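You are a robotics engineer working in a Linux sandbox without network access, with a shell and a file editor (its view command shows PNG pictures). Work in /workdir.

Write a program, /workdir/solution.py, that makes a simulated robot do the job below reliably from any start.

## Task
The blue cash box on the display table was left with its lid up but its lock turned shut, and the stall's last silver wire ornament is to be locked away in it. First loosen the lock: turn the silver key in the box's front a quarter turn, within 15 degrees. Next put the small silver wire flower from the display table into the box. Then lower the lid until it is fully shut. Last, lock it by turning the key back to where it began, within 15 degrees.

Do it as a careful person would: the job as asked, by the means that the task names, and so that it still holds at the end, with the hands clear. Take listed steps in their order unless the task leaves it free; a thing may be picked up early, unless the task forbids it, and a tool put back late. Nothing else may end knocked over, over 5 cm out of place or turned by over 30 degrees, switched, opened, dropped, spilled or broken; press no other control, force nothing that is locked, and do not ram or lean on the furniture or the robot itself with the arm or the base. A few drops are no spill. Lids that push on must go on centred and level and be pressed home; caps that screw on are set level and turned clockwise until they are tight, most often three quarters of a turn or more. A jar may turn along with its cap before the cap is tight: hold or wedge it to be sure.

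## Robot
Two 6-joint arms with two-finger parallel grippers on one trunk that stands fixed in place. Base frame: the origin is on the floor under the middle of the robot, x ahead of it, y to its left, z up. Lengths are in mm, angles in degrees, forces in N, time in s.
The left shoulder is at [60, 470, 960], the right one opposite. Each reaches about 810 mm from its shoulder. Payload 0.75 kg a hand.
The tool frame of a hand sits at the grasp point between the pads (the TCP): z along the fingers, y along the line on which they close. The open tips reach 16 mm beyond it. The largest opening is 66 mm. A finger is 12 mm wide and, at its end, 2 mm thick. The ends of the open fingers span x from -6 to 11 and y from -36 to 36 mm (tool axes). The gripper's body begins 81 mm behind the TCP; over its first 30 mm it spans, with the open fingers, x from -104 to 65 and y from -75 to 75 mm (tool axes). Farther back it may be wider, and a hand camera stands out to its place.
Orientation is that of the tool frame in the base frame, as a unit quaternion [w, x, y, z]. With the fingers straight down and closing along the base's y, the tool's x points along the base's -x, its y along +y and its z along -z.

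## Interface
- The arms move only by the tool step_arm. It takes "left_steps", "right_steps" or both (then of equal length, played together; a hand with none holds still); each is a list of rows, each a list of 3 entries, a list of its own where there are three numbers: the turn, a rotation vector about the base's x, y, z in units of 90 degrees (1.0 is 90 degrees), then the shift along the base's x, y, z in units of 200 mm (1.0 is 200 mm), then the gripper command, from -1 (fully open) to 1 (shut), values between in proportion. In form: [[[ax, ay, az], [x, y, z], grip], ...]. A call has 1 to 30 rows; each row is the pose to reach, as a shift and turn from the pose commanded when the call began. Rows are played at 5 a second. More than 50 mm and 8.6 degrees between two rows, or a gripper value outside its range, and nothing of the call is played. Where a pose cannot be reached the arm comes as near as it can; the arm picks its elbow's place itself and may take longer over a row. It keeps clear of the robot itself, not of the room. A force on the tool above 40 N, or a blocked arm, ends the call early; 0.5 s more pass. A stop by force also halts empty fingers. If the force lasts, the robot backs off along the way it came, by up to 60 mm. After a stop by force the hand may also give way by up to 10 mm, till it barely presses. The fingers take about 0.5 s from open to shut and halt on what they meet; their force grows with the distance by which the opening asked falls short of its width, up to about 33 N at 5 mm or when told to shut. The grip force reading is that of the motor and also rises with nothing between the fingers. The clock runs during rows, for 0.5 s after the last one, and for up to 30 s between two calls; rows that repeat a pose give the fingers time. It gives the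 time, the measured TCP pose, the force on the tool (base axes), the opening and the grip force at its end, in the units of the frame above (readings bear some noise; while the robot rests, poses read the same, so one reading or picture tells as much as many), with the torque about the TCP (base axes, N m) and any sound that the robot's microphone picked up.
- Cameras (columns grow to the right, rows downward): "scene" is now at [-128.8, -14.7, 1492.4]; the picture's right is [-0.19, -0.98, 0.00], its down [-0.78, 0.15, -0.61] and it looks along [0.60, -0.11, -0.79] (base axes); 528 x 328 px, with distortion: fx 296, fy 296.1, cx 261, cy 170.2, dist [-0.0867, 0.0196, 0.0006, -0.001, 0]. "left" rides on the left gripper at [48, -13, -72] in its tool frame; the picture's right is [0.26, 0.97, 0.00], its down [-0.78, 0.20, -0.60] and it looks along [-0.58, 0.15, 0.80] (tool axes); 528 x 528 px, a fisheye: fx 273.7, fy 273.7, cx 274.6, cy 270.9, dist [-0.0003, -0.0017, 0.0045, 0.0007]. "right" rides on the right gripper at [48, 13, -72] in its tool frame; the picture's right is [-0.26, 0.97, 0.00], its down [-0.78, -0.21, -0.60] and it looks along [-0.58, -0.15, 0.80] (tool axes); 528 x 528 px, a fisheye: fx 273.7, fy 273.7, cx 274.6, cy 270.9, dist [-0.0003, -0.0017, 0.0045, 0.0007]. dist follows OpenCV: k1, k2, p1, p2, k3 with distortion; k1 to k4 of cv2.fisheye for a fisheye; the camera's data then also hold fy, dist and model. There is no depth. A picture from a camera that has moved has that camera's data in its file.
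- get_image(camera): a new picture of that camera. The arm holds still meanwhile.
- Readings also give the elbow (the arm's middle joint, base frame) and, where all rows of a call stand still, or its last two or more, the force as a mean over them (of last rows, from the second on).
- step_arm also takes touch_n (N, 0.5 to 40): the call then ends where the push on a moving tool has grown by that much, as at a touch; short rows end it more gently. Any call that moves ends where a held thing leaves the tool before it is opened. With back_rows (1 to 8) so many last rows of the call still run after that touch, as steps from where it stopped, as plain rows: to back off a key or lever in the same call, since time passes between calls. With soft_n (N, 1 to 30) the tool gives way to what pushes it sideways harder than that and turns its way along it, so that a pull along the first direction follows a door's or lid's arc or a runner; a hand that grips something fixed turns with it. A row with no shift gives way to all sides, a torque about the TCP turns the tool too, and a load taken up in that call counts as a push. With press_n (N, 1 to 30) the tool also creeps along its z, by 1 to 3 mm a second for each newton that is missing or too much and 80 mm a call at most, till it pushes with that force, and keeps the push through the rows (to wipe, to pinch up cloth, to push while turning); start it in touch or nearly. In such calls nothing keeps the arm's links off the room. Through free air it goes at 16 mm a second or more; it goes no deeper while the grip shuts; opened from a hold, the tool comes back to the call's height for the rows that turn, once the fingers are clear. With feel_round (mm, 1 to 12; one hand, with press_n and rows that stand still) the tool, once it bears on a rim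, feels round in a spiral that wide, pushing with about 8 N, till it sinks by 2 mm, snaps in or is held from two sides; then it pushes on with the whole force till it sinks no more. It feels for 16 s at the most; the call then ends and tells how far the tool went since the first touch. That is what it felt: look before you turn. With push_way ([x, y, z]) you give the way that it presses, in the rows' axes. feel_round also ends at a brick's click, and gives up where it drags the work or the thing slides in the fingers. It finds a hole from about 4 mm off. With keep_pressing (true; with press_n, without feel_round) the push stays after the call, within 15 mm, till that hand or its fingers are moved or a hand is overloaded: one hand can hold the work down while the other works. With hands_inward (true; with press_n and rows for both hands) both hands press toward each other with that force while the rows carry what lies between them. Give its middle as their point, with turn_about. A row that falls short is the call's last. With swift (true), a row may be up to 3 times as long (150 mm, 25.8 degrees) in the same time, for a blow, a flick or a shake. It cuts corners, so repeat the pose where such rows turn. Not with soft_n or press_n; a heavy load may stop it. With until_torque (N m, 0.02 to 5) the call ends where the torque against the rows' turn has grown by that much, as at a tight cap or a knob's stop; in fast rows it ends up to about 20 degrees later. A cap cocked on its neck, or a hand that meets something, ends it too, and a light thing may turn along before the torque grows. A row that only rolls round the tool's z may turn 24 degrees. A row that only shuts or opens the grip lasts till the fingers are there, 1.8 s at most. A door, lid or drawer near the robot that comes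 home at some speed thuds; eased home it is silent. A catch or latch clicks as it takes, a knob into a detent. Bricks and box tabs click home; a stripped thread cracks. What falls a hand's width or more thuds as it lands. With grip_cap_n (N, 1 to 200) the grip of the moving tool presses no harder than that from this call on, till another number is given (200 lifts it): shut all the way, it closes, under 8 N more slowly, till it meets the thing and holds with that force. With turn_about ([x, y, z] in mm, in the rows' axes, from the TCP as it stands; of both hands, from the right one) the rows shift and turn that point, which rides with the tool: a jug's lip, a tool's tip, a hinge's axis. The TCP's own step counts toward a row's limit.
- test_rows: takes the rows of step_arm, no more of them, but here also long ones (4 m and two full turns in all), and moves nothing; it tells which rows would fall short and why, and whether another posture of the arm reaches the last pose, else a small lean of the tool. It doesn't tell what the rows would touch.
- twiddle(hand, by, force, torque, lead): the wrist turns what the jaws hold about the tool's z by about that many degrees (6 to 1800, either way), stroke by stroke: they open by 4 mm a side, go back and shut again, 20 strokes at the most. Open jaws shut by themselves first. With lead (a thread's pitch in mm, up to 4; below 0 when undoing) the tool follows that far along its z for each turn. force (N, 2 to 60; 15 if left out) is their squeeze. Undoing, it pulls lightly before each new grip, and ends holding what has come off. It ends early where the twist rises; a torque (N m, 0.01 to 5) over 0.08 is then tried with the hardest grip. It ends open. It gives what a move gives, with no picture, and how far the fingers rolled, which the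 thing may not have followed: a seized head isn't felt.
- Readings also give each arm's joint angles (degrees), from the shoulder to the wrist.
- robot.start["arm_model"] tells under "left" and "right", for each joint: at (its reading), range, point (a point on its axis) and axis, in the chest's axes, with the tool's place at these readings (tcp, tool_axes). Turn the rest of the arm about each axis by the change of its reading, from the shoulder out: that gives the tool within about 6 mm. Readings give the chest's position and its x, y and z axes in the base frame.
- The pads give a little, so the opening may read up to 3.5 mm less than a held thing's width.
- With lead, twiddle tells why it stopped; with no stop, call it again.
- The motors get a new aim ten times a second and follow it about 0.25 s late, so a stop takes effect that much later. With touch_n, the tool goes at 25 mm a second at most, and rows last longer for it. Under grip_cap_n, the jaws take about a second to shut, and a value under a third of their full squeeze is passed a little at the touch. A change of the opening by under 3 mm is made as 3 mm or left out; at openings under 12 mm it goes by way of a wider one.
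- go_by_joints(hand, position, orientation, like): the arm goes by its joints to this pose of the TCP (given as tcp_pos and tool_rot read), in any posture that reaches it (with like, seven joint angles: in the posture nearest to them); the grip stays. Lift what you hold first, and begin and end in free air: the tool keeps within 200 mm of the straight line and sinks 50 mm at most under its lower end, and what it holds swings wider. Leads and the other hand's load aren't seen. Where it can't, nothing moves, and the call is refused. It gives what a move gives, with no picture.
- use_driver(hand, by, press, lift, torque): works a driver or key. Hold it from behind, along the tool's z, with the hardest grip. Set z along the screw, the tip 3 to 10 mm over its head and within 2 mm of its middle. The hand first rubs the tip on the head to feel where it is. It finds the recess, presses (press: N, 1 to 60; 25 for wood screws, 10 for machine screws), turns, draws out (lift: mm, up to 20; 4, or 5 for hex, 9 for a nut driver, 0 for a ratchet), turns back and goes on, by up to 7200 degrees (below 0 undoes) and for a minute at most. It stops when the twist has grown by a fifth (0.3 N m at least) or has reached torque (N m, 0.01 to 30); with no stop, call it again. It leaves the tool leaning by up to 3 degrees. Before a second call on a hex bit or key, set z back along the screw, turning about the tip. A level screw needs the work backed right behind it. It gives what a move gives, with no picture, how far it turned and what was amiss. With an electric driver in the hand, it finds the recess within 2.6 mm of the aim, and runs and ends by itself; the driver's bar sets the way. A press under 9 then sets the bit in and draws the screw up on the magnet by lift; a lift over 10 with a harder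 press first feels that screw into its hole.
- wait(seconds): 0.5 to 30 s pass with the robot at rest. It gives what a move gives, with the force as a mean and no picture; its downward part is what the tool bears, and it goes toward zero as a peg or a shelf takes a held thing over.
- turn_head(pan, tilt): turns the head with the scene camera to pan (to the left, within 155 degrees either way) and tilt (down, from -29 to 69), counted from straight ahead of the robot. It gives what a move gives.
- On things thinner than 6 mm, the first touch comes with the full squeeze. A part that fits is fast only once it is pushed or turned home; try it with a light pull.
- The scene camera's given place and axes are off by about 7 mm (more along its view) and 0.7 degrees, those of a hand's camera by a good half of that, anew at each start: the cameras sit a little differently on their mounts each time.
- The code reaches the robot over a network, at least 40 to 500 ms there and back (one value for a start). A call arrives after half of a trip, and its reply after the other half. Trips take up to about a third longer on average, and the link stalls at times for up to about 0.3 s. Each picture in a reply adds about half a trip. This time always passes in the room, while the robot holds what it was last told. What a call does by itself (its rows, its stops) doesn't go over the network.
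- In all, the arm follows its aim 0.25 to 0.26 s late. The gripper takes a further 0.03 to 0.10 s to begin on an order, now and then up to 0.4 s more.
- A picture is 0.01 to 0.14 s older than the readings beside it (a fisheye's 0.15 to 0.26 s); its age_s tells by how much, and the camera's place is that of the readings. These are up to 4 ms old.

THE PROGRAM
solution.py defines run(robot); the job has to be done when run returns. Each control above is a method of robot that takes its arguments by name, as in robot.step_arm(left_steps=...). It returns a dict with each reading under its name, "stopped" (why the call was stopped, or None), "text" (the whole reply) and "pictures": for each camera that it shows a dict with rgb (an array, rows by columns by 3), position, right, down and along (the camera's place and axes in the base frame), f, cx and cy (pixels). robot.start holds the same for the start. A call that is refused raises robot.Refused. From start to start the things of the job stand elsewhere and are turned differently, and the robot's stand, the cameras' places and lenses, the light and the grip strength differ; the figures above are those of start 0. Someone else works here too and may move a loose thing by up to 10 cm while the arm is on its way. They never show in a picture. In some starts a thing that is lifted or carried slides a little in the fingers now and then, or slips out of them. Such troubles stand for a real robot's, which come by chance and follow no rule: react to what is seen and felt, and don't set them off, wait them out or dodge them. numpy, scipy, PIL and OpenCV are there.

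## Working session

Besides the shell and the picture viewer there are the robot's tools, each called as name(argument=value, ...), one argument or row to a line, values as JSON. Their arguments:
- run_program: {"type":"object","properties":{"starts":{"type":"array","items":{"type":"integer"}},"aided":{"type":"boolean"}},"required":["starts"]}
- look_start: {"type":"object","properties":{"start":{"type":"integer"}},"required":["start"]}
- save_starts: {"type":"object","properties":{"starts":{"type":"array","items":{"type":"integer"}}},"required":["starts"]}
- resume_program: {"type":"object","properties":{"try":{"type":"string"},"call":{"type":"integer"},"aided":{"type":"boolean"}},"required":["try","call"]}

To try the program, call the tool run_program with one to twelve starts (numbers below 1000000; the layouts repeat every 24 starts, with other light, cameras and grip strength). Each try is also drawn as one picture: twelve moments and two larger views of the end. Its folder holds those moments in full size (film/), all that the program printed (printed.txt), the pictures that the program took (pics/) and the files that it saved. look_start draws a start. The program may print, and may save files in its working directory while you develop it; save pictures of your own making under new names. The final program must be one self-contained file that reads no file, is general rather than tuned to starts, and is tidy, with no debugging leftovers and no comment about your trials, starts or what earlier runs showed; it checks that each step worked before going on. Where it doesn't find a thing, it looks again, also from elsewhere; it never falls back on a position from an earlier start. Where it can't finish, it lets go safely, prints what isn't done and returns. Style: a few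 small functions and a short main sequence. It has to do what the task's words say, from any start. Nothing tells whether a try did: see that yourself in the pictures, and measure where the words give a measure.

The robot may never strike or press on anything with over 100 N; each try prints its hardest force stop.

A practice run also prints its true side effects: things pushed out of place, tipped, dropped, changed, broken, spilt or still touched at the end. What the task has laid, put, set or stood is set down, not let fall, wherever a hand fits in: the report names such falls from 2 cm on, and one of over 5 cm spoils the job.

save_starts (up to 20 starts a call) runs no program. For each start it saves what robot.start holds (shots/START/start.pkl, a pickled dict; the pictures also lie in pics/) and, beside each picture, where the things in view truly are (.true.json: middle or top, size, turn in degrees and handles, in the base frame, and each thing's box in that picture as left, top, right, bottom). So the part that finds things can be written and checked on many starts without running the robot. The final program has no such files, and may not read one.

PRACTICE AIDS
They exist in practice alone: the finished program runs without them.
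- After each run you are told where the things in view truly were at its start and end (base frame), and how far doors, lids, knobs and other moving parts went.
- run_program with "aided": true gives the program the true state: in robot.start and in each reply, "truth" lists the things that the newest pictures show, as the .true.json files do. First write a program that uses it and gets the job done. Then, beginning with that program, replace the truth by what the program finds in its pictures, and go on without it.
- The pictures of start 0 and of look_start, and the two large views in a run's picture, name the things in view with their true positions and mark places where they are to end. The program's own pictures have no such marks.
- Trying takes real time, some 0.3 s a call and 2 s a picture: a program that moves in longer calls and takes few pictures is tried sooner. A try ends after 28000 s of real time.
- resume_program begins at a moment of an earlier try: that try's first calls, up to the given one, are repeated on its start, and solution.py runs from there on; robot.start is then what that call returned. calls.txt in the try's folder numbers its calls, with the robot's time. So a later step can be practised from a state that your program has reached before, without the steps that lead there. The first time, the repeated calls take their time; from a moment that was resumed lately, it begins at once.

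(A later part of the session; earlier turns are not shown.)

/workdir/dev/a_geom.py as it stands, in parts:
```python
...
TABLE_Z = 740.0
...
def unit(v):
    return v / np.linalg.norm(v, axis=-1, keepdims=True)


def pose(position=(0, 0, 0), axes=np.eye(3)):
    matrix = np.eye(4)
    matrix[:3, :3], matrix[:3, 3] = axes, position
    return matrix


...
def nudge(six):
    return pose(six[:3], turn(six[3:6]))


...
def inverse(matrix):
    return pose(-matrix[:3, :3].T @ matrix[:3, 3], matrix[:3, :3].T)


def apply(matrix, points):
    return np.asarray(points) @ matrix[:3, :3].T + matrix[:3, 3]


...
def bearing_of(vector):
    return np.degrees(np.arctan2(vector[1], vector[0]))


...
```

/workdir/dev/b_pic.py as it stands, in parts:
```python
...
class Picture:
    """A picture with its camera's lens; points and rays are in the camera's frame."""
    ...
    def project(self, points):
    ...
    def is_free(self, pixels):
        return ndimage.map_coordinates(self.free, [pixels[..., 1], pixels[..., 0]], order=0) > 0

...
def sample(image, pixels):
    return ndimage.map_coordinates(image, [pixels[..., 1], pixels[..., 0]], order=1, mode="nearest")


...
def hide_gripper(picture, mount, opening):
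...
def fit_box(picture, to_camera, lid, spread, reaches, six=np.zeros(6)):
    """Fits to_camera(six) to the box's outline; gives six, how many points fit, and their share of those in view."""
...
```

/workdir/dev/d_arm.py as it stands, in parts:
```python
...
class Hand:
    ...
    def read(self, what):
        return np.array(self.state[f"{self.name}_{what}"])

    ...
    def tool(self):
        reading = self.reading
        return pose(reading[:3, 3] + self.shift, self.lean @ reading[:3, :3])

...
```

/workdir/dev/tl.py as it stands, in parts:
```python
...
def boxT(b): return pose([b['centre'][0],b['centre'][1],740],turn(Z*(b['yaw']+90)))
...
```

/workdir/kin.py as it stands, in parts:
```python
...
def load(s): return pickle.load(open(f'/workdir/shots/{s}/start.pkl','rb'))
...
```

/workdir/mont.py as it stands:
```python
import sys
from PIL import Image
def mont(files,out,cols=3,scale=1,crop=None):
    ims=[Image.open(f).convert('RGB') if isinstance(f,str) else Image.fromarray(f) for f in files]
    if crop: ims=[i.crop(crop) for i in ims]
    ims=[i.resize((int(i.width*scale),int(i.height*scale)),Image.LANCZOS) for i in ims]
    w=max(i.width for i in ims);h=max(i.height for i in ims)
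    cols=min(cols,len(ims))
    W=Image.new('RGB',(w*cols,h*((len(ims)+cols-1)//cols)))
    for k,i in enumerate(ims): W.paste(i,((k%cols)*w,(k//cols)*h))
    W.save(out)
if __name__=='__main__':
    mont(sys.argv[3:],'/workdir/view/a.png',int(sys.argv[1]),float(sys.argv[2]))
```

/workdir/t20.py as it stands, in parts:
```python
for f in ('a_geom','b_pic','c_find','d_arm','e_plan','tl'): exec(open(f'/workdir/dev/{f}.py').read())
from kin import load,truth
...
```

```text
  [130.3] r go_by_joints  box-rel [-432.8 -283.2  303.7] q [ 38. -14. 108.  -0.  87.  38.] w 66.0 0.2 F [11.  9.  4.] M [ 0.1 -0.3  0.1]  
  [131.6] r step_arm {'grip_cap_n': 200} box-rel [-433.2 -283.3  303.5] q [ 38. -14. 108.  -0.  87.  38.] w 66.0 0.0 F [10.  9.  3.] M [ 0.1 -0.3  0. ]  
  [135.1] l go_by_joints  box-rel [-53.4 254.6 199.3] q [  22.    1.  120.  -15.   26. -156.] w 66.0 0.1 F [ 2. -3.  8.] M [0.2 0.2 0. ]  
  photo 19
    TRUTH {'ox key': [89.5], 'flower': [[557.0, 68.0, 764.0], 84.0, 0], 'sh box': [[592.0, 104.0, 768.0], -72.0, 0], 'ox lid': [105.0], ' roses': [[538.0, -250.0, 814.0], -90.0, 0]}
    fit [16.6 -8.4 -0.1  1.5 -2.7  0.7] 109 0.81
  locate True (array([601.8, 109.3, 740. ]), np.float64(18.7)) 105.0
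    fit [16.2 -8.6 -0.   1.5 -2.6  0.7] 112 0.83
  > find_flower None
  [138.9] l step_arm  box-rel [-41.4 194.5 198.5] q [  29.    8.  115.  -27.   23. -138.] w 66.0 0.0 F [-11.   6.   0.] M [0.1 0.2 0.1]  
  photo 20
    TRUTH {'ox key': [89.5], 'flower': [[557.0, 68.0, 764.0], 84.0, 0], 'sh box': [[592.0, 104.0, 768.0], -72.0, 0], 'ox lid': [105.0], ' roses': [[538.0, -250.0, 814.0], -90.0, 0]}
    fit [-7.   0.7  5.6 -0.3  1.7 -0.4] 122 0.8
  > find_flower None
  [141.4] l step_arm  box-rel [-134.8  223.6  248.2] q [  39.  -12.  126.  -30.   34. -129.] w 66.0 0.1 F [11. -7.  0.] M [-0.3 -0.1 -0.1]  
  [144.5] l go_by_joints  box-rel [-244.1  284.1  299.6] q [ 38. -14. 109.  -0.  87.  37.] w 66.0 0.1 F [-1.  1. -9.] M [-0.1 -0.3 -0. ]  
  [145.8] l step_arm {'grip_cap_n': 200} box-rel [-244.   284.   300.1] q [ 38. -14. 109.   0.  87.  37.] w 66.0 0.0 F [-1.  1. -8.] M [-0.1 -0.3 -0.1]  
putting the flower in: the flower is nowhere to be seen
  [147.0] l step_arm {'grip_cap_n': 200} box-rel [-243.9  284.   300.4] q [ 38. -14. 109.   0.  87.  37.] w 66.0 0.1 F [ 0. -0. -7.] M [-0.1 -0.3 -0. ]  
  [148.2] r step_arm {'grip_cap_n': 200} box-rel [-435.4 -284.4  303.3] q [ 38. -14. 108.  -0.  87.  38.] w 66.0 0.0 F [ 4.  4. -0.] M [ 0.1 -0.1  0. ]  
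Not done: putting the flower in, shutting the lid, locking the box

start 58: the program ran to its end; ended at 185 s after 120 calls; force stops 0; side effects: none; picture: runs/016_start58/film.png
truly, at the start (base frame, mm): cash box key middle [502.0, 67.0, 774.0], turned to 0.0 degrees (shut 0.0, open 90.0); wire flower middle [524.0, -152.0, 762.0], turned -94.0 degrees; cash box middle [586.0, 95.0, 768.0], turned -70.0 degrees; cash box lid middle [707.0, 139.0, 874.0], turned to 105.0 degrees (shut 0.0, open 105.0); potted pink roses middle [538.0, -250.0, 814.0], turned -90.0 degrees
truly, at the end (base frame, mm): cash box key middle [506.0, 63.0, 774.0], turned to 0.0 degrees (shut 0.0, open 90.0); cash box middle [590.0, 94.0, 768.0], turned -68.0 degrees; cash box lid middle [586.0, 93.0, 816.0], turned to -0.0 degrees (shut 0.0, open 105.0); potted pink roses middle [538.0, -250.0, 814.0], turned -90.0 degrees; black loop flower middle [563.0, -513.0, 836.0], turned -89.0 degrees; contact card bundle middle [561.0, -389.0, 773.0], turned -104.0 degrees; picture sign middle [614.0, -402.0, 826.0], turned -104.0 degrees; potted scarlet roses middle [585.0, 409.0, 813.0], turned -90.0 degrees
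truly, parts that move: cash box key turns from 0 (shut) to 90 (open) degrees: 0 at the start, 0 to 89.6 on the way, 0 at the end; cash box lid turns from 0 (shut) to 105 (open) degrees: 105 at the start, -0 to 105 on the way, -0 at the end; card spinner carousel turns from 0 (shut) to 360 (open) degrees: 0 at the start, 0 to 0 on the way, 0 at the end
0.  63.  20.] w 30.0 0.0 F [-12.  19.   7.] M [0.1 0.1 0.3]  
  photo 28
    TRUTH {'ox key': [89.6], 'flower': [[577.0, 25.0, 764.0], -54.0, 0], 'sh box': [[585.0, 95.0, 768.0], -70.0, 0], 'ox lid': [-0.0], ' roses': [[585.0, 409.0, 813.0], -90.0, 0]}
    fit [ 4.4  0.2 -0.3  0.4 -1.   0.2] 66 0.68
  [161.2] l step_arm  box-rel [-123.2    0.4   37. ] q [ 61.  61.  60. -59.  65.  19.] w 30.0 0.0 F [-11.  22.   6.] M [-0.1 -0.  -0.3]  
  [164.1] l step_arm {'grip_cap_n': 15} box-rel [-122.9   -1.1   38.1] q [ 61.  61.  60. -59.  66.  19.] w 10.5 14.7 F [-5. 11.  6.] M [-0.1 -0.1 -0.2]  
  [167.6] l step_arm {'until_torque': 0.4} box-rel [-130.3    0.3   31.5] q [ 61.  61.  60. -56.  65. -49.] w 3.9 15.8 F [-13.  18.   2.] M [-0.1 -0.1 -0.4]  
  [168.8] l step_arm {'until_torque': 0.4} box-rel [-129.6    0.1   31.2] q [ 61.  61.  60. -56.  65. -56.] w 3.5 13.4 F [  2. -14.  -3.] M [0.2 0.  0.2]  
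  [170.6] l step_arm {'until_torque': 0.4} box-rel [-129.1    0.5   30.8] q [ 61.  61.  60. -57.  65. -65.] w 2.3 14.3 F [-5.  4. -1.] M [-0.1 -0.2 -0.3]  
  [171.8] l step_arm {'until_torque': 0.4} box-rel [-128.8    0.9   30.9] q [ 61.  61.  60. -57.  65. -71.] w 2.3 13.3 F [  4. -17.  -4.] M [ 0.2 -0.2  0.4]  ['heard: click']
  [174.0] l step_arm {'grip_cap_n': 200} box-rel [-128.8    1.2   31.2] q [ 61.  61.  60. -57.  65. -71.] w 30.4 0.0 F [-5. 10.  2.] M [-0.2  0.  -0.2]  
  [175.5] l step_arm  box-rel [-154.4   -2.1   62.1] q [ 64.  57.  62. -55.  68. -72.] w 30.4 0.0 F [ 12. -22.  -9.] M [-0.2 -0.1 -0.3]  
  [177.7] l step_arm {'grip_cap_n': 200} box-rel [-154.5   -1.7   61.7] q [ 64.  57.  62. -55.  68. -72.] w 65.9 0.0 F [ 3. -8. -0.] M [0.2 0.  0.2]  
  photo 29
    TRUTH {'ox key': [0.0], 'flower': [[583.0, 23.0, 764.0], -53.0, 0], 'sh box': [[590.0, 94.0, 768.0], -68.0, 0], 'ox lid': [-0.0], ' roses': [[585.0, 409.0, 813.0], -90.0, 0]}
    fit [-1.2 -0.5 -1.1 -0.5  0.2  1. ] 106 0.84
  [179.9] l step_arm  box-rel [-194.2    9.2  173.4] q [ 68.  43.  66. -52.  76. -78.] w 65.9 0.1 F [  9. -22.  -3.] M [-0.2 -0.1 -0.3]  
  [182.3] l go_by_joints  box-rel [-223.6  295.6  303.3] q [ 38. -14. 108.  -0.  87.  37.] w 65.9 0.1 F [10. -9.  6.] M [ 0.  -0.1 -0.1]  
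  [183.6] l step_arm {'grip_cap_n': 200} box-rel [-224.   296.1  302.9] q [ 38. -14. 108.   0.  87.  37.] w 65.9 0.1 F [ 9. -9.  4.] M [ 0.1 -0.1 -0. ]  
  [184.8] r step_arm {'grip_cap_n': 200} box-rel [-419.3 -269.3  305.2] q [ 38. -15. 108.  -0.  87.  38.] w 65.9 0.0 F [2. 2. 1.] M [-0. -0.  0.]

start 60: the program ran to its end; ended at 135 s after 99 calls; force stops 0; side effects: wire flower was let fall 5 cm into its place; picture: runs/016_start60/film.png
truly, at the start (base frame, mm): cash box key middle [518.0, 63.0, 774.0], turned to 0.0 degrees (shut 0.0, open 90.0); wire flower middle [527.0, -147.0, 762.0], turned 132.0 degrees; cash box middle [593.0, 110.0, 768.0], turned -56.0 degrees; cash box lid middle [700.0, 182.0, 874.0], turned to 105.0 degrees (shut 0.0, open 105.0); potted pink roses middle [538.0, -250.0, 814.0], turned -90.0 degrees
truly, at the end (base frame, mm): cash box key middle [515.0, 68.0, 768.0], turned to 90.0 degrees (shut 0.0, open 90.0); wire flower middle [611.0, 23.0, 764.0], turned -138.0 degrees; cash box middle [592.0, 112.0, 768.0], turned -57.0 degrees; cash box lid middle [700.0, 182.0, 874.0], turned to 105.0 degrees (shut 0.0, open 105.0); potted pink roses middle [538.0, -250.0, 814.0], turned -90.0 degrees; black loop flower middle [563.0, -513.0, 836.0], turned -89.0 degrees; contact card bundle middle [561.0, -389.0, 773.0], turned -104.0 degrees; picture sign middle [614.0, -402.0, 826.0], turned -104.0 degrees; potted scarlet roses middle [585.0, 409.0, 813.0], turned -90.0 degrees; business card stand middle [561.0, -389.0, 760.0], turned -104.0 degrees
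truly, parts that move: cash box key turns from 0 (shut) to 90 (open) degrees: 0 at the start, 0 to 90 on the way, 90 at the end; cash box lid turns from 0 (shut) to 105 (open) degrees: 105 at the start, 105 to 105 on the way, 105 at the end; card spinner carousel turns from 0 (shut) to 360 (open) degrees: 0 at the start, 0 to 0 on the way, 0 at the end
.  0.1]  
  [118.8] r go_by_joints  box-rel [-496.8 -190.3  302.6] q [ 38. -14. 108.  -0.  87.  38.] w 66.0 0.1 F [11.  9.  3.] M [ 0.1 -0.3  0. ]  
  [119.7] r step_arm {'grip_cap_n': 200} box-rel [-497.1 -190.3  302.5] q [ 38. -14. 108.   0.  87.  38.] w 66.0 0.0 F [9. 8. 2.] M [ 0.1 -0.3  0. ]  
  [123.0] l go_by_joints  box-rel [ -4.2 264.8 200. ] q [  19.   -0.  122.  -13.   25. -160.] w 66.0 0.0 F [ 1. -2.  7.] M [0.1 0.4 0.2]  
  photo 21
    TRUTH {'ox key': [90.0], 'flower': [[611.0, 23.0, 764.0], -138.0, 0], 'sh box': [[592.0, 112.0, 768.0], -57.0, 0], 'ox lid': [105.0], ' roses': [[583.0, 696.0, 815.0], -90.0, 0]}
    fit [ 26.3 -21.3  11.5  -0.3  -2.8   4.9] 111 0.88
  locate True (array([608.4, 121.3, 740. ]), np.float64(31.3)) 105.0
    fit [ 24.8 -20.   10.2  -0.1  -2.8   4.7] 111 0.88
  > find_flower None
  [125.7] l step_arm  box-rel [ 15.  328.7 206. ] q [  13.  -12.  136.   -5.   17. -168.] w 66.0 0.1 F [14. -2. -1.] M [0.  0.4 0. ]  
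  photo 22
    TRUTH {'ox key': [90.0], 'flower': [[611.0, 23.0, 764.0], -138.0, 0], 'sh box': [[592.0, 112.0, 768.0], -57.0, 0], 'ox lid': [105.0], ' roses': [[583.0, 696.0, 815.0], -90.0, 0]}
    fit [-0.1 -1.3  0.7 -0.3  0.2  0.8] 142 0.89
  > find_flower None
  [127.7] l step_arm  box-rel [ -5.2 202.7 192.7] q [  32.    6.  118.  -34.   25. -126.] w 66.0 0.0 F [-11.   9.   0.] M [-0.2 -0.1 -0.1]  
  photo 23
    TRUTH {'ox key': [90.0], 'flower': [[611.0, 23.0, 764.0], -138.0, 0], 'sh box': [[592.0, 112.0, 768.0], -57.0, 0], 'ox lid': [105.0], ' roses': [[538.0, -250.0, 814.0], -90.0, 0]}
    fit [-0.1 -2.6 -0.7  0.2  0.3 -0.8] 114 0.78
  > find_flower None
  [129.4] l step_arm  box-rel [-84.8 254.5 245.9] q [  42.  -13.  128.  -35.   37. -119.] w 66.0 0.0 F [11. -8. -1.] M [-0.3 -0.1 -0.1]  
  [132.1] l go_by_joints  box-rel [-187.3  323.3  298.3] q [ 38. -14. 109.  -0.  87.  37.] w 66.0 0.1 F [ 0. -2. -9.] M [-0.1 -0.3 -0.1]  
  [133.1] l step_arm {'grip_cap_n': 200} box-rel [-187.4  323.2  298.7] q [ 38. -14. 109.   0.  87.  37.] w 66.0 0.0 F [ 1. -1. -9.] M [-0.1 -0.3 -0.1]  
putting the flower in: the flower is nowhere to be seen
  [134.0] l step_arm {'grip_cap_n': 200} box-rel [-187.3  323.2  299.2] q [ 38. -14. 109.   0.  87.  37.] w 66.0 0.0 F [ 1. -2. -8.] M [-0.1 -0.3  0. ]  
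  [134.9] r step_arm {'grip_cap_n': 200} box-rel [-498.4 -189.3  302.5] q [ 38. -14. 109.   0.  87.  38.] w 66.0 0.0 F [ 5.  4. -1.] M [ 0.  -0.1  0. ]  
Not done: putting the flower in, shutting the lid, locking the box

start 71: the program ran to its end; ended at 165 s after 107 calls; force stops 0; side effects: wire flower was dropped, not set down; wire flower was let fall 8 cm into its place; picture: runs/016_start71/film.png
truly, at the start (base frame, mm): cash box key middle [566.0, 51.0, 774.0], turned to 0.0 degrees (shut 0.0, open 90.0); wire flower middle [609.0, -102.0, 762.0], turned -111.0 degrees; cash box middle [641.0, 98.0, 768.0], turned -57.0 degrees; cash box lid middle [749.0, 168.0, 874.0], turned to 105.0 degrees (shut 0.0, open 105.0)
truly, at the end (base frame, mm): cash box key middle [638.0, 12.0, 768.0], turned to 90.0 degrees (shut 0.0, open 90.0); wire flower middle [624.0, -99.0, 762.0], turned -159.0 degrees; cash box middle [705.0, 71.0, 768.0], turned -46.0 degrees; cash box lid middle [797.0, 161.0, 874.0], turned to 105.0 degrees (shut 0.0, open 105.0); potted pink roses middle [588.0, -250.0, 814.0], turned -90.0 degrees; black loop flower middle [614.0, -513.0, 836.0], turned -89.0 degrees; contact card bundle middle [612.0, -389.0, 773.0], turned -104.0 degrees; picture sign middle [664.0, -402.0, 826.0], turned -104.0 degrees
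truly, parts that move: cash box key turns from 0 (shut) to 90 (open) degrees: 0 at the start, 0 to 90 on the way, 90 at the end; cash box lid turns from 0 (shut) to 105 (open) degrees: 105 at the start, 105 to 105 on the way, 105 at the end
': [105.0], ' roses': [[588.0, -250.0, 814.0], -90.0, 0]}
  > find_flower (array([ 630.9, -109.2,  740. ]), np.float64(-153.5536588833246))
  [144.0] r step_arm  box-rel [-223.   -45.5   64.1] q [ 40.  46.  83. -70.  18. -95.] w 65.5 0.1 F [-12.  -9.   7.] M [-0.3 -0.1 -0.3]  
  photo 18
    TRUTH {'ox key': [90.0], 'flower': [[620.0, -101.0, 762.0], -158.0, 0], 'sh box': [[705.0, 71.0, 768.0], -46.0, 0], 'ox lid': [105.0], ' roses': [[588.0, -250.0, 814.0], -90.0, 0]}
  > find_flower (array([ 633.1, -107.6,  740. ]), np.float64(-153.44815593887876))
  [145.5] r step_arm {'grip_cap_n': 200} box-rel [-221.5  -45.9   63.6] q [ 40.  46.  82. -70.  18. -95.] w 45.5 0.0 F [-13. -10.   6.] M [ 0.2 -0.   0.3]  
  [147.0] r step_arm  box-rel [-190.4  -60.    32.7] q [  38.   55.   70.  -62.   19. -105.] w 45.5 0.1 F [-14. -12.   7.] M [ 0.3 -0.1  0.3]  
  [147.9] r step_arm  box-rel [-188.   -61.9   36.4] q [  38.   55.   69.  -60.   20. -107.] w 45.5 0.1 F [-4. -4. -4.] M [ 0.2 -0.1  0.3]  
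  [148.8] r step_arm  box-rel [-189.4  -60.7   34.5] q [  38.   55.   70.  -61.   19. -105.] w 45.5 0.0 F [ 14.  14. -12.] M [-0.3  0.  -0.3]  
  photo 19
    TRUTH {'ox key': [90.0], 'flower': [[620.0, -101.0, 762.0], -158.0, 0], 'sh box': [[705.0, 71.0, 768.0], -46.0, 0], 'ox lid': [105.0], ' roses': [[588.0, -250.0, 814.0], -90.0, 0]}
  [153.4] r step_arm {'grip_cap_n': 12} box-rel [-189.7  -59.4   36.1] q [  38.   55.   70.  -60.   18. -106.] w 8.3 12.6 F [ 9.  6. -4.] M [0.2 0.  0.3]  
  [155.2] r step_arm  box-rel [-186.9  -61.4  110.1] q [  38.   47.   70.  -44.   24. -124.] w 8.3 12.0 F [ 7.  6. -8.] M [-0.1  0.1 -0.1]  
  [157.6] r step_arm {'grip_cap_n': 200} box-rel [-186.4  -61.3  111.6] q [  38.   47.   70.  -44.   24. -124.] w 66.1 0.1 F [10. 10. -8.] M [-0.4  0.1 -0.2]  
putting the flower in: the inside of the box is out of reach
  [158.6] l step_arm {'grip_cap_n': 200} box-rel [-153.4  474.1  305.6] q [ 38. -15. 108.   0.  87.  38.] w 66.1 0.0 F [ 0. -1. -1.] M [-0.  0.  0.]  
  [161.1] r step_arm  box-rel [-347.8   99.6  232.9] q [ 61.  10. 107. -57.  39. -97.] w 66.1 0.0 F [ 8. 13. -1.] M [0.3 0.1 0.2]  
  [163.8] r go_by_joints  box-rel [-566.4   42.2  303.5] q [ 38. -14. 108.  -0.  87.  38.] w 66.1 0.1 F [11.  8.  4.] M [ 0.2 -0.4  0. ]  
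  [164.9] r step_arm {'grip_cap_n': 200} box-rel [-566.8   42.2  303.4] q [ 38. -14. 108.  -0.  87.  38.] w 66.1 0.1 F [ 9. 10.  3.] M [ 0.1 -0.3  0. ]  
Not done: putting the flower in, shutting the lid, locking the box
```

```bash
cd /workdir; for s in 48 51 54 57 60; do echo "== $s"; awk '/plan_release/&&!f{f=1;for(i=4;i>0;i--)print a[NR-i]} f&&n++<13{print} {a[NR]=$0}' runs/016_start$s/printed.txt | sed "s/'sh box.*//; s/ F \[.*M \[[^]]*\]//; s/'ox key': [^ ]*//" | cut -c1-200; done; for s in 48 50 51 52 53 54 55 56 57 58 60 71; do echo "== $s"; grep -v '^ ' runs/016_start$s/printed.txt | cut -c1-150|head -4; done
```

```text
== 48
  photo 9
    TRUTH { 'flower': [[524.0, -147.0, 762.0], 106.0, 0], 
  [63.2] r step_arm {'grip_cap_n': 12} box-rel [-169.5 -144.3   29.9] q [ 42.  42. 100. -97.  23. -56.] w 26.9 0.0 stopped in row 5 (right hand): the held thing left the tool; the commanded pose is no
  [64.9] r step_arm  box-rel [-167.7 -144.6  110.1] q [ 42.  32. 100. -74.  24. -81.] w 0.0 0.0  
  > plan_release (array([604.6,   2.8, 774.1]), np.float64(30.85511804910876), np.float64(42.22075870936382), np.float64(1.0))
  [69.0] r step_arm  box-rel [-43.4 -60.5 128.5] q [  42.   50.   59.  -15.   26. -156.] w 0.0 0.1  
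  photo 10
    TRUTH { 'flower': [[544.0, -154.0, 762.0], 151.0, 0], 
    fit [-2.1 -0.4 -1.4 -0.1 -0.8  0.2] 57 1.0
  [70.7] r step_arm  box-rel [-20.3 -61.2  96.3] q [  42.   59.   48.  -15.   26. -158.] w 0.0 0.0  
  photo 11
    TRUTH { 'flower': [[544.0, -154.0, 762.0], 151.0, 0], 
    fit [-0.3  0.4  1.4  0.3  0.6  0. ] 43 1.0
  locate True (array([590.9,  64.4, 740. ]), np.float64(29.9)) 105.0
    fit [-0.7  1.1  0.9  0.4  0.6 -0. ] 43 1.0
  [74.7] r step_arm {'grip_cap_n': 200} box-rel [-18.3 -61.4  97.3] q [  42.   59.   48.  -15.   26. -157.] w 66.0 0.1  
putting the flower in: the right hand's camera does not find the box
== 51
  photo 9
    TRUTH { 'flower': [[533.0, -164.0, 762.0], 12.0, 0], 
  [64.9] r step_arm {'grip_cap_n': 12} box-rel [-144.6 -185.5   34.7] q [ 44.  43.  98. -89.  30. -59.] w 7.9 18.3  
  [66.5] r step_arm  box-rel [-142.5 -185.8  108. ] q [ 44.  33.  98. -74.  32. -77.] w 7.9 18.8  
  > plan_release (array([607.5,   5.1, 778.7]), np.float64(26.80602226215452), np.float64(42.224291045800555), np.float64(1.0))
  [70.2] r step_arm  box-rel [-43.1 -64.4 136. ] q [  46.   48.   64.  -31.   26. -139.] w 7.9 19.0  
  photo 10
    TRUTH { 'flower': [[576.0, -8.0, 862.0], 35.0, 1], 
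    fit [-2.5  1.6 -1.4 -0.3  0.2 -0.6] 57 0.93
  [71.7] r step_arm  box-rel [-21.5 -61.4 101.2] q [  45.   56.   53.  -28.   27. -142.] w 7.9 18.7  
  photo 11
    TRUTH { 'flower': [[597.0, 6.0, 828.0], 34.0, 1], 
    fit [ 1.  -2.8  1.7  0.6  0.9 -0.1] 45 0.9
  locate False (array([602.3,  70.7, 740. ]), np.float64(22.9)) 105.0
  [75.2] r step_arm {'grip_cap_n': 200} box-rel [-21.8 -62.1 100.3] q [  45.   56.   53.  -28.   27. -141.] w 66.0 0.0  
putting the flower in: the right hand's camera does not find the box
  [76.2] l step_arm {'grip_cap_n': 200} box-rel [-207.3  336.1  304.1] q [ 38. -14. 108.  -0.  87.  38.] w 65.7 0.2  
== 54
  photo 9
    TRUTH { 'flower': [[594.0, -158.0, 762.0], 78.0, 0], 
  [61.0] r step_arm {'grip_cap_n': 12} box-rel [ -56.1 -234.5   32.7] q [ 41.  65.  45. -37.  65. -94.] w 43.9 9.9  
  [62.9] r step_arm  box-rel [ -53.5 -232.6  105.7] q [  41.   59.   42.  -35.   73. -100.] w 43.9 10.2  
  > plan_release (array([583.5,  -1.7, 779.4]), np.float64(30.60063930497139), np.float64(52.187828272395734), np.float64(2.5))
  [68.2] r step_arm  box-rel [-53.1 -94.7 134.4] q [  46.   52.   51.  -20.   47. -145.] w 30.2 0.1 stopped in row 11 (right hand): the held thing left the tool; the commanded pose is now the measured
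  [70.1] r step_arm {'grip_cap_n': 200} box-rel [-52.7 -94.8 134.7] q [  46.   52.   51.  -20.   47. -145.] w 65.7 0.0  
putting the flower in: the right hand was stopped (stopped in row 11 (right hand): the held thing left the tool; the commanded pose is now the measured one)
  [71.1] l step_arm {'grip_cap_n': 200} box-rel [-247.4  307.   304. ] q [ 38. -14. 108.   0.  87.  38.] w 66.1 0.2  
  [73.4] r step_arm  box-rel [-217.4  -51.8  252.9] q [  62.   22.   80.  -30.   54. -126.] w 65.7 0.1  
  [76.3] r go_by_joints  box-rel [-402.7 -269.7  303.2] q [ 38. -14. 108.   0.  87.  37.] w 65.7 0.0  
  [77.4] r step_arm {'grip_cap_n': 200} box-rel [-403.1 -269.8  303.1] q [ 38. -14. 108.   0.  87.  37.] w 65.7 0.1  
  locate True (array([600. ,  68.2, 740. ]), np.float64(15.2)) 105.0
  [81.6] r go_by_joints  box-rel [-188.3 -187.2  192.9] q [  44.   17.   98.  -31.   40. -125.] w 65.7 0.1  
  photo 10
    TRUTH { 'flower': [[542.0, 81.0, 753.0], 75.0, 115], 
    fit [10.9 16.9  3.   1.3  1.   1.5] 130 0.82
== 57
  photo 9
    TRUTH { 'flower': [[559.0, -94.0, 762.0], 92.0, 0], 
  [65.7] r step_arm {'grip_cap_n': 12} box-rel [ -98.4 -179.    30.7] q [ 43.  50.  84. -83.  20. -78.] w 46.5 9.0  
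  [67.6] r step_arm  box-rel [ -97.  -178.1  102.7] q [  43.   41.   84.  -61.   23. -101.] w 46.5 9.6  
  > plan_release (array([583.4,  30.2, 785.5]), np.float64(22.879189727072852), np.float64(46.769764768999934), np.float64(10.0))
  [71.7] r step_arm  box-rel [-62.5 -70.4 134.7] q [  50.   54.   49.  -28.   41. -137.] w 47.2 0.1  
  photo 10
    TRUTH { 'flower': [[558.0, 67.0, 766.0], 83.0, 5], 
    fit [-3.9 -1.6 -0.4  0.5  0.7 -0.1] 73 0.94
  [73.9] r step_arm  box-rel [-64.  -67.  128.7] q [  50.   55.   47.  -28.   42. -138.] w 11.0 0.1 stopped in row 1 (right hand): the held thing left the tool; the commanded pose is now the measured 
  [76.0] r step_arm {'grip_cap_n': 200} box-rel [-64.6 -68.2 127.1] q [  50.   55.   47.  -28.   42. -137.] w 66.0 0.1  
putting the flower in: the right hand was stopped (stopped in row 1 (right hand): the held thing left the tool; the commanded pose is now the measured one)
  [77.2] l step_arm {'grip_cap_n': 200} box-rel [-243.8  283.1  303.6] q [ 38. -14. 108.  -0.  87.  38.] w 66.0 0.1  
  [79.6] r step_arm  box-rel [-215.2  -10.9  254.2] q [  65.   28.   74.  -37.   50. -120.] w 66.0 0.1  
  [82.7] r go_by_joints  box-rel [-431.8 -283.8  303.3] q [ 38. -14. 108.   0.  87.  37.] w 66.0 0.1  
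  [83.9] r step_arm {'grip_cap_n': 200} box-rel [-432.4 -284.   303.1] q [ 38. -14. 108.   0.  87.  38.] w 66.0 0.0  
  locate True (array([601.8, 109.2, 740. ]), np.float64(18.7)) 105.0
== 60
  photo 9
    TRUTH { 'flower': [[527.0, -147.0, 762.0], 132.0, 0], 
  [59.9] r step_arm {'grip_cap_n': 12} box-rel [-203.6 -177.4   34.1] q [ 50.  53.  74. -58.  59. -64.] w 8.2 20.2  
  [61.5] r step_arm  box-rel [-204.7 -177.6  107.4] q [ 50.  45.  74. -53.  64. -73.] w 8.2 19.5  
  > plan_release (array([614.2,  26.5, 785. ]), np.float64(32.48934390143101), np.float64(43.93304701740237), np.float64(7.0))
  [66.7] r step_arm  box-rel [-65.2 -84.5 136.4] q [  43.   54.   50.   -9.   31. -164.] w 8.2 20.4  
  photo 10
    TRUTH { 'flower': [[595.0, 9.0, 860.0], -137.0, 4], 
    fit [-2.6  5.6 -0.4 -0.3 -0.4 -0.3] 58 0.97
  [68.0] r step_arm  box-rel [-46.1 -82.3 101.1] q [  44.   63.   38.  -11.   32. -163.] w 8.2 20.0  
  photo 11
    TRUTH { 'flower': [[609.0, 26.0, 827.0], -137.0, 3], 
    fit [ 5.2 -0.3  0.9  1.  -0.2  0.3] 48 0.96
  locate True (array([609.7, 123.1, 740. ]), np.float64(30.8)) 105.0
    fit [ 6.2 -1.5  1.7  0.8 -0.3  0.5] 47 0.94
  [71.6] r step_arm {'grip_cap_n': 200} box-rel [-47.6 -84.1  98.2] q [  44.   64.   39.  -11.   32. -163.] w 66.0 0.0  
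putting the flower in: the right hand's camera does not find the box
== 48
putting the flower in: the right hand's camera does not find the box
putting the flower in: the right hand's camera does not find the box
putting the flower in: the flower is nowhere to be seen
Not done: putting the flower in, shutting the lid, locking the box
== 50
== 51
putting the flower in: the right hand's camera does not find the box
putting the flower in: the flower is nowhere to be seen
putting the flower in: the flower is nowhere to be seen
Not done: putting the flower in, shutting the lid, locking the box
== 52
unlocking the box: the box has been moved
putting the flower in: the fingers have missed the flower
locking the box: the left hand's camera does not find the box
locking the box: the left hand's camera does not find the box
== 53
putting the flower in: the fingers have missed the flower
== 54
putting the flower in: the right hand was stopped (stopped in row 11 (right hand): the held thing left the tool; the commanded pose is now the measure
putting the flower in: the flower is nowhere to be seen
putting the flower in: the flower is nowhere to be seen
Not done: putting the flower in, shutting the lid, locking the box
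== 55
locking the box: the left hand's camera does not find the box
== 56
putting the flower in: the flower has been moved
== 57
putting the flower in: the right hand was stopped (stopped in row 1 (right hand): the held thing left the tool; the commanded pose is now the measured
putting the flower in: the flower is nowhere to be seen
putting the flower in: the flower is nowhere to be seen
Not done: putting the flower in, shutting the lid, locking the box
== 58
putting the flower in: the flower has been moved
== 60
putting the flower in: the right hand's camera does not find the box
putting the flower in: the flower is nowhere to be seen
putting the flower in: the flower is nowhere to be seen
Not done: putting the flower in, shutting the lid, locking the box
== 71
unlocking the box: the box has been moved
putting the flower in: the inside of the box is out of reach
putting the flower in: the inside of the box is out of reach
putting the flower in: the inside of the box is out of reach
```

```bash
cd /workdir && cat > picks.py <<'EOF'
import re,sys,glob,pickle
from mont import mont
from PIL import Image,ImageDraw
import numpy as np
ims=[]
for d in sorted(sum((glob.glob(f'runs/{a}*') for a in sys.argv[1:]),[])):
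    import os
    L=open(d+('/log.txt' if os.path.exists(d+'/log.txt') else '/printed.txt')).read().split('\n')
    for i,l in enumerate(L):
        if 'plan_pick' in l: plan=re.findall(r'-?\d+\.?\d*',l.replace('int64','').replace('float64',''))[:3]
        if "'grip_cap_n': 12" in l:
            ph=[int(x.split()[1]) for x in L[:i] if x.startswith('  photo')][-1]
            h=pickle.load(open(glob.glob(f'{d}/h{ph:02d}_*')[0],'rb'))
            f=[t for t in h['truth'] if 'wire' in t['name']][0]
            ac=(f['yaw']-float(plan[0])+90)%180-90
            w=re.search(r' w (\S+) (\S+)',l).groups()
            print(d[5:],ph,'plan',[round(float(x)) for x in plan],'head',f['yaw'],'across',ac,'w',w,'STOP' if 'stopped' in l else '')
            im=Image.fromarray(h['pic']['rgb']).crop((150,130,410,390));ImageDraw.Draw(im).text((2,2),f'{d[5:]} ac{ac:.0f} w{w[0]}',fill=(255,255,0));ims.append(np.array(im))
mont(ims,'view/a.png',6,1)
EOF
python3 picks.py 015 016
```

```text
015_start17 9 plan [-32, 42, 52] head 118.0 across -30.0 w ('7.6', '15.9') 
016_start48 9 plan [8, 42, 66] head 106.0 across -82.0 w ('26.9', '0.0') STOP
016_start48 15 plan [0, 42, 48] head 151.0 across -29.0 w ('8.2', '15.9') 
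016_start50 9 plan [-8, 56, 57] head 22.0 across 30.0 w ('7.6', '16.7') 
016_start51 9 plan [0, 42, 66] head 12.0 across 12.0 w ('7.9', '18.3') 
016_start52 13 plan [-24, 42, 66] head -104.0 across -80.0 w ('0.0', '25.9') 
016_start52 17 plan [-48, 48, 48] head -64.0 across -16.0 w ('7.3', '19.2') 
016_start53 9 plan [16, 56, 42] head 122.0 across -74.0 w ('0.0', '0.1') 
016_start53 13 plan [8, 48, 52] head 120.0 across -68.0 w ('5.0', '14.7') 
016_start54 9 plan [-32, 56, 66] head 78.0 across -70.0 w ('43.9', '9.9') 
016_start55 9 plan [24, 56, 56] head 151.0 across -53.0 w ('8.0', '17.0') 
016_start56 12 plan [-48, 56, 66] head 85.0 across -47.0 w ('7.8', '18.3') 
016_start57 9 plan [16, 42, 66] head 92.0 across 76.0 w ('46.5', '9.0') 
016_start58 12 plan [-16, 48, 66] head -89.0 across -73.0 w ('45.2', '9.5') 
016_start60 9 plan [-32, 42, 66] head 132.0 across -16.0 w ('8.2', '20.2') 
016_start71 11 plan [16, 42, 65] head -111.0 across 53.0 w ('8.3', '21.7') 
016_start71 15 plan [16, 42, 47] head -155.0 across 9.0 w ('8.6', '10.2') 
016_start71 19 plan [16, 42, 46] head -158.0 across 6.0 w ('8.3', '12.6') 
```

View /workdir/view/a.png

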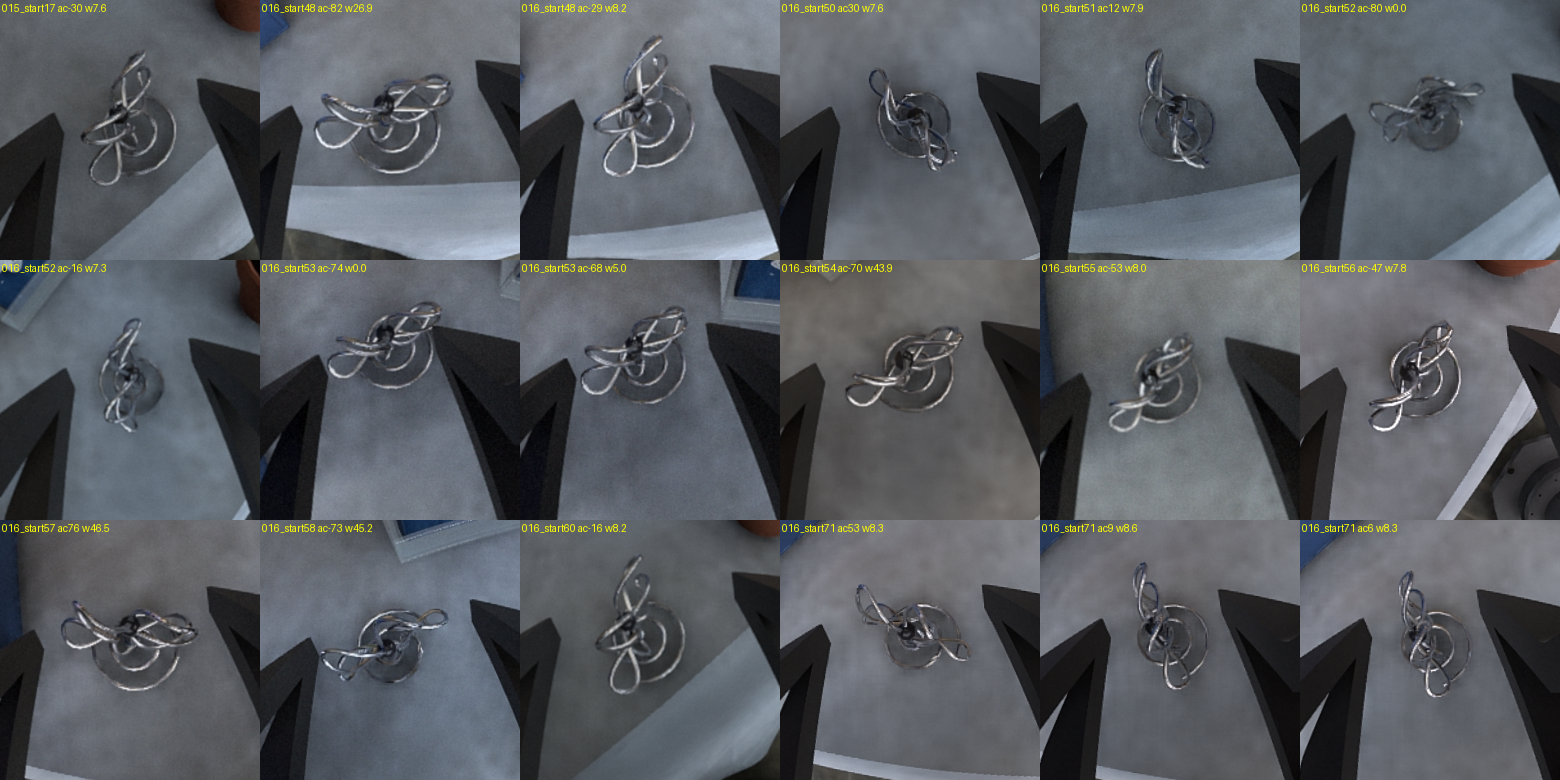

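```bash
cd /workdir && cat > mkset.py <<'EOF'
# collects right-hand pictures that show the flower on the table, with corrected camera pose and true place
for f in ('a_geom','b_pic','c_find','d_arm','tl'): exec(open(f'/workdir/dev/{f}.py').read())
import os
S=pickle.load(open('set.pkl','rb')) if os.path.exists('set.pkl') else []
have={s['file'] for s in S}
for d in sorted(sum((glob.glob(f'runs/{a}*') for a in sys.argv[1:]),[])):
  for fn in sorted(glob.glob(d+'/h*_right.pkl')):
    if fn in have: continue
    h=pickle.load(open(fn,'rb'))
    T={t['name']:t for t in h['truth'] or []}
    if 'cash box' in T: B=boxT(T['cash box'])@pose(3*X)
    if 'wire flower' not in T or h['opening']<60: continue
    f=T['wire flower'];F=apply(h['box']@inverse(B),f['centre']);tool=h['tool']
    inbox=(np.abs(apply(inverse(B),f['centre'])[:2])<[85,125]).all()
    kind='survey' if tool[2,3]>900 else 'station' if tool[2,3]>790 else 'grip'
    if kind=='survey':
        p=Picture(h['pic']);hide_gripper(p,h['mount'],h['opening'])
        six,c,sh=fit_box(p,lambda s:inverse(tool@nudge(s)@h['mount'])@h['box'],105,np.repeat([14.,5.],3),(50,30,18,10,6,3,2));tool=tool@nudge(six)
        if c<50 or sh<.55: continue
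    S.append(dict(file=fn,kind=kind,inbox=inbox,tool=tool,F=F,yaw=f['yaw']+bearing_of((h['box']@inverse(B))[:3,0]),tilt=f['tilt']))
pickle.dump(S,open('set.pkl','wb'))
from collections import Counter
print(Counter((s['kind'],bool(s['inbox'])) for s in S))
EOF
python3 mkset.py 015 016; cat > t22.py <<'EOF'
for f in ('a_geom','tl'): exec(open(f'/workdir/dev/{f}.py').read())
out=[]
for fn in ['runs/015_start1/clutter15.pkl','runs/015_start1/clutter06.pkl']+sorted(glob.glob('runs/016_start5[3468]/clutter*'))[:6]:
    P=pickle.load(open(fn,'rb'));im=Image.new('RGB',(400,660));D=ImageDraw.Draw(im)
    for x,y,z in P[np.argsort(P[:,2])]:
        c=int((z-740)/170*255);D.rectangle([(-y+0)-4,(780-x)-4,(-y+0)+4,780-x+4],fill=(c,255-c,80))
    for x,y,z in P[(P[:,1]>-310)&(P[:,1]<-150)]: D.rectangle([x-400-3,660-(z-740)-3,x-400+3,660-(z-740)+3],fill=(200,200,200))
    D.ellipse([250-44,242-35,250+44,242+35],outline=(255,255,255));D.rectangle([138-35,660-148,138+35,660],outline=(255,0,0));D.text((2,2),fn[5:],fill=(255,255,0));out.append(np.array(im))
mont(out,'view/a.png',4,0.9)
EOF
python3 t22.py; for s in 56 58; do grep -o "'flower': [^]]*]" runs/016_start$s/printed.txt | uniq | head -4; done
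```

```text
Counter({('station', False): 45, ('survey', True): 27, ('survey', False): 26, ('grip', False): 9, ('station', True): 7})
'flower': [[569.0, -119.0, 762.0]
'flower': [[542.0, -166.0, 762.0]
'flower': [[568.0, -6.0, 876.0]
'flower': [[582.0, 3.0, 833.0]
'flower': [[524.0, -152.0, 762.0]
'flower': [[585.0, -143.0, 762.0]
'flower': [[617.0, -138.0, 762.0]
'flower': [[564.0, 18.0, 881.0]
```

View /workdir/view/a.png

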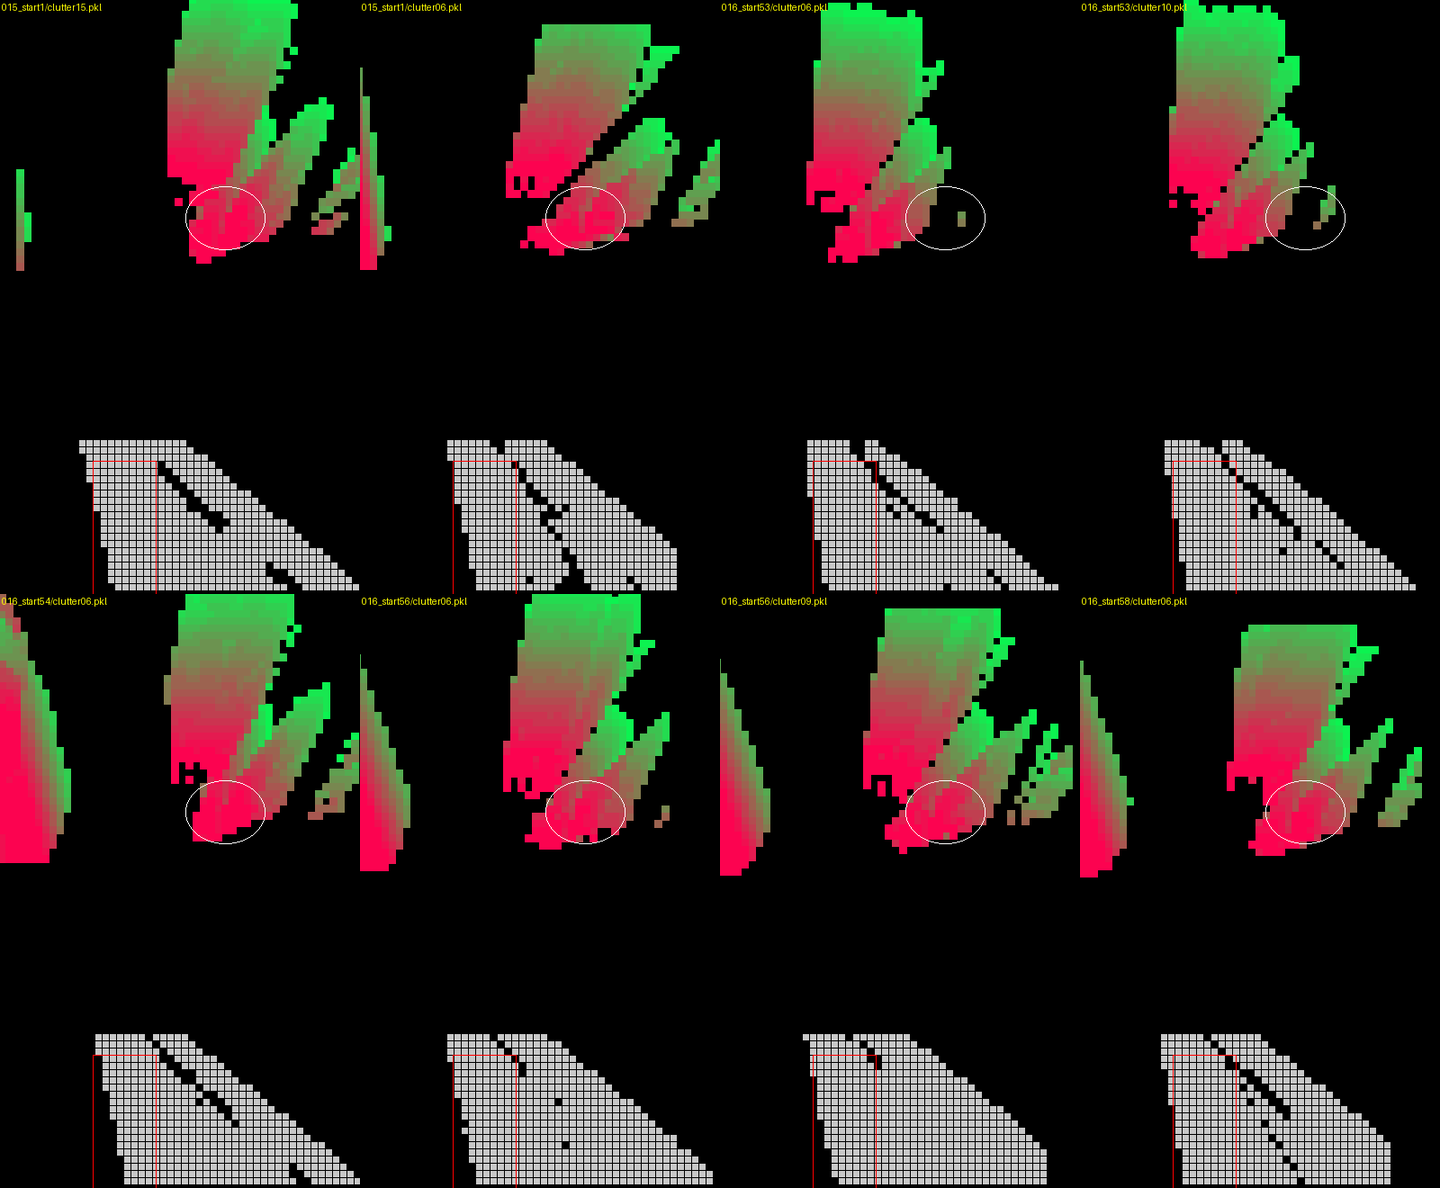

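```bash
cd /workdir && ls runs/015_start1/pics | head -30 | tr '\n' ' '; cat runs/015_start1/pics/$(ls runs/015_start1/pics | grep scene.json | tail -1) | head -c 600; cat > t23.py <<'EOF'
for f in ('a_geom','b_pic','c_find','d_arm','tl'): exec(open(f'/workdir/dev/{f}.py').read())
import json
S={s['file']:s for s in pickle.load(open('set.pkl','rb'))}
def view(run,n):
    fn=f'runs/{run}/h{n:02d}_right.pkl';h=pickle.load(open(fn,'rb'));p=Picture(h['pic']);hide_gripper(p,h['mount'],h['opening'])
    return p,inverse(S[fn]['tool']@h['mount'])
def scene(run):
    fn=sorted(glob.glob(f'runs/{run}/pics/*scene.json'))[-1];d=json.load(open(fn));d['rgb']=np.array(Image.open(fn[:-4]+'png').convert('RGB'));p=Picture(d);return p,inverse(p.place)
def hue(p):
    h=np.log(p.smooth+15);h-=h.mean(axis=2,keepdims=True);c=p.colour<0.1
    return h-np.median(h[c],axis=0)
def carve(views,middle,th,st=6.):
    points=np.mgrid[-170:171:st,-170:171:st,6:170:st].reshape(3,-1).T+[middle[0],middle[1],TABLE_Z]
    tot,n=np.zeros((len(points),3)),np.zeros(len(points));ok=np.ones(len(points),bool)
    for p,tc in views:
        px=p.project(apply(tc,points));seen=p.is_free(px);H=hue(p)
        c=np.stack([sample(H[...,k],px) for k in range(3)],-1)
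        ok&=~seen|(np.linalg.norm(c,axis=1)>0.25);tot+=unit(c+1e-9)*seen[:,None];n+=seen
    return points[ok&(n>=len(views)-(len(views)>2))&(np.linalg.norm(tot,axis=1)>th*n)]
def draw(P,t,c=(543,-265)):
    im=Image.new('RGB',(400,560));D=ImageDraw.Draw(im)
    for x,y,z in P[np.argsort(P[:,2])]:
        k=int((z-740)/170*255);D.rectangle([-y-3,(780-x)-3,-y+3,780-x+3],fill=(k,255-k,80))
    for x,y,z in P[(P[:,1]>c[1]-50)&(P[:,1]<-150)]: D.rectangle([x-400-2,560-(z-740)-2,x-400+2,560-(z-740)+2],fill=(200,200,200))
    D.ellipse([-c[1]-44,780-c[0]-35,-c[1]+44,780-c[0]+35],outline=(255,255,255));D.rectangle([c[0]-400-35,560-148,c[0]-400+35,560],outline=(255,0,0));D.text((2,2),t,fill=(255,255,0));return np.array(im)
if __name__=='__main__':
  r='015_start1';V={n:view(r,n) for n in(9,10,11,8,7)};V[0]=scene(r)
  out=[draw(carve([V[i] for i in ids],(600,-230),th),f'{ids} {th}') for th in(0,0.9) for ids in((0,9),(0,9,10),(0,9,10,11),(0,9,10,7))]
  mont(out,'view/a.png',4,0.9)
EOF
python3 t23.py
```

```text
000_left.json 000_left.png 000_right.json 000_right.png 000_scene.json 000_scene.png 005_scene.json 005_scene.png 007_left.json 007_left.png 008_scene.json 008_scene.png 011_left.json 011_left.png 013_left.json 013_left.png 017_left.json 017_left.png 029_left.json 029_left.png 035_scene.json 035_scene.png 036_scene.json 036_scene.png 038_right.json 038_right.png 042_right.json 042_right.png 044_right.json 044_right.png {"position": [-122.8, -0.0, 1498.7], "right": [-0.0007, -1.0, 0.0], "down": [-0.744, 0.0005, -0.6682], "along": [0.6682, -0.0004, -0.744], "f": 240.8, "cx": 261.0, "cy": 170.2, "fy": 240.9, "dist": [-0.0867, 0.0196, 0.0006, -0.001, 0], "model": "radial", "age_s": 0.04}
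```

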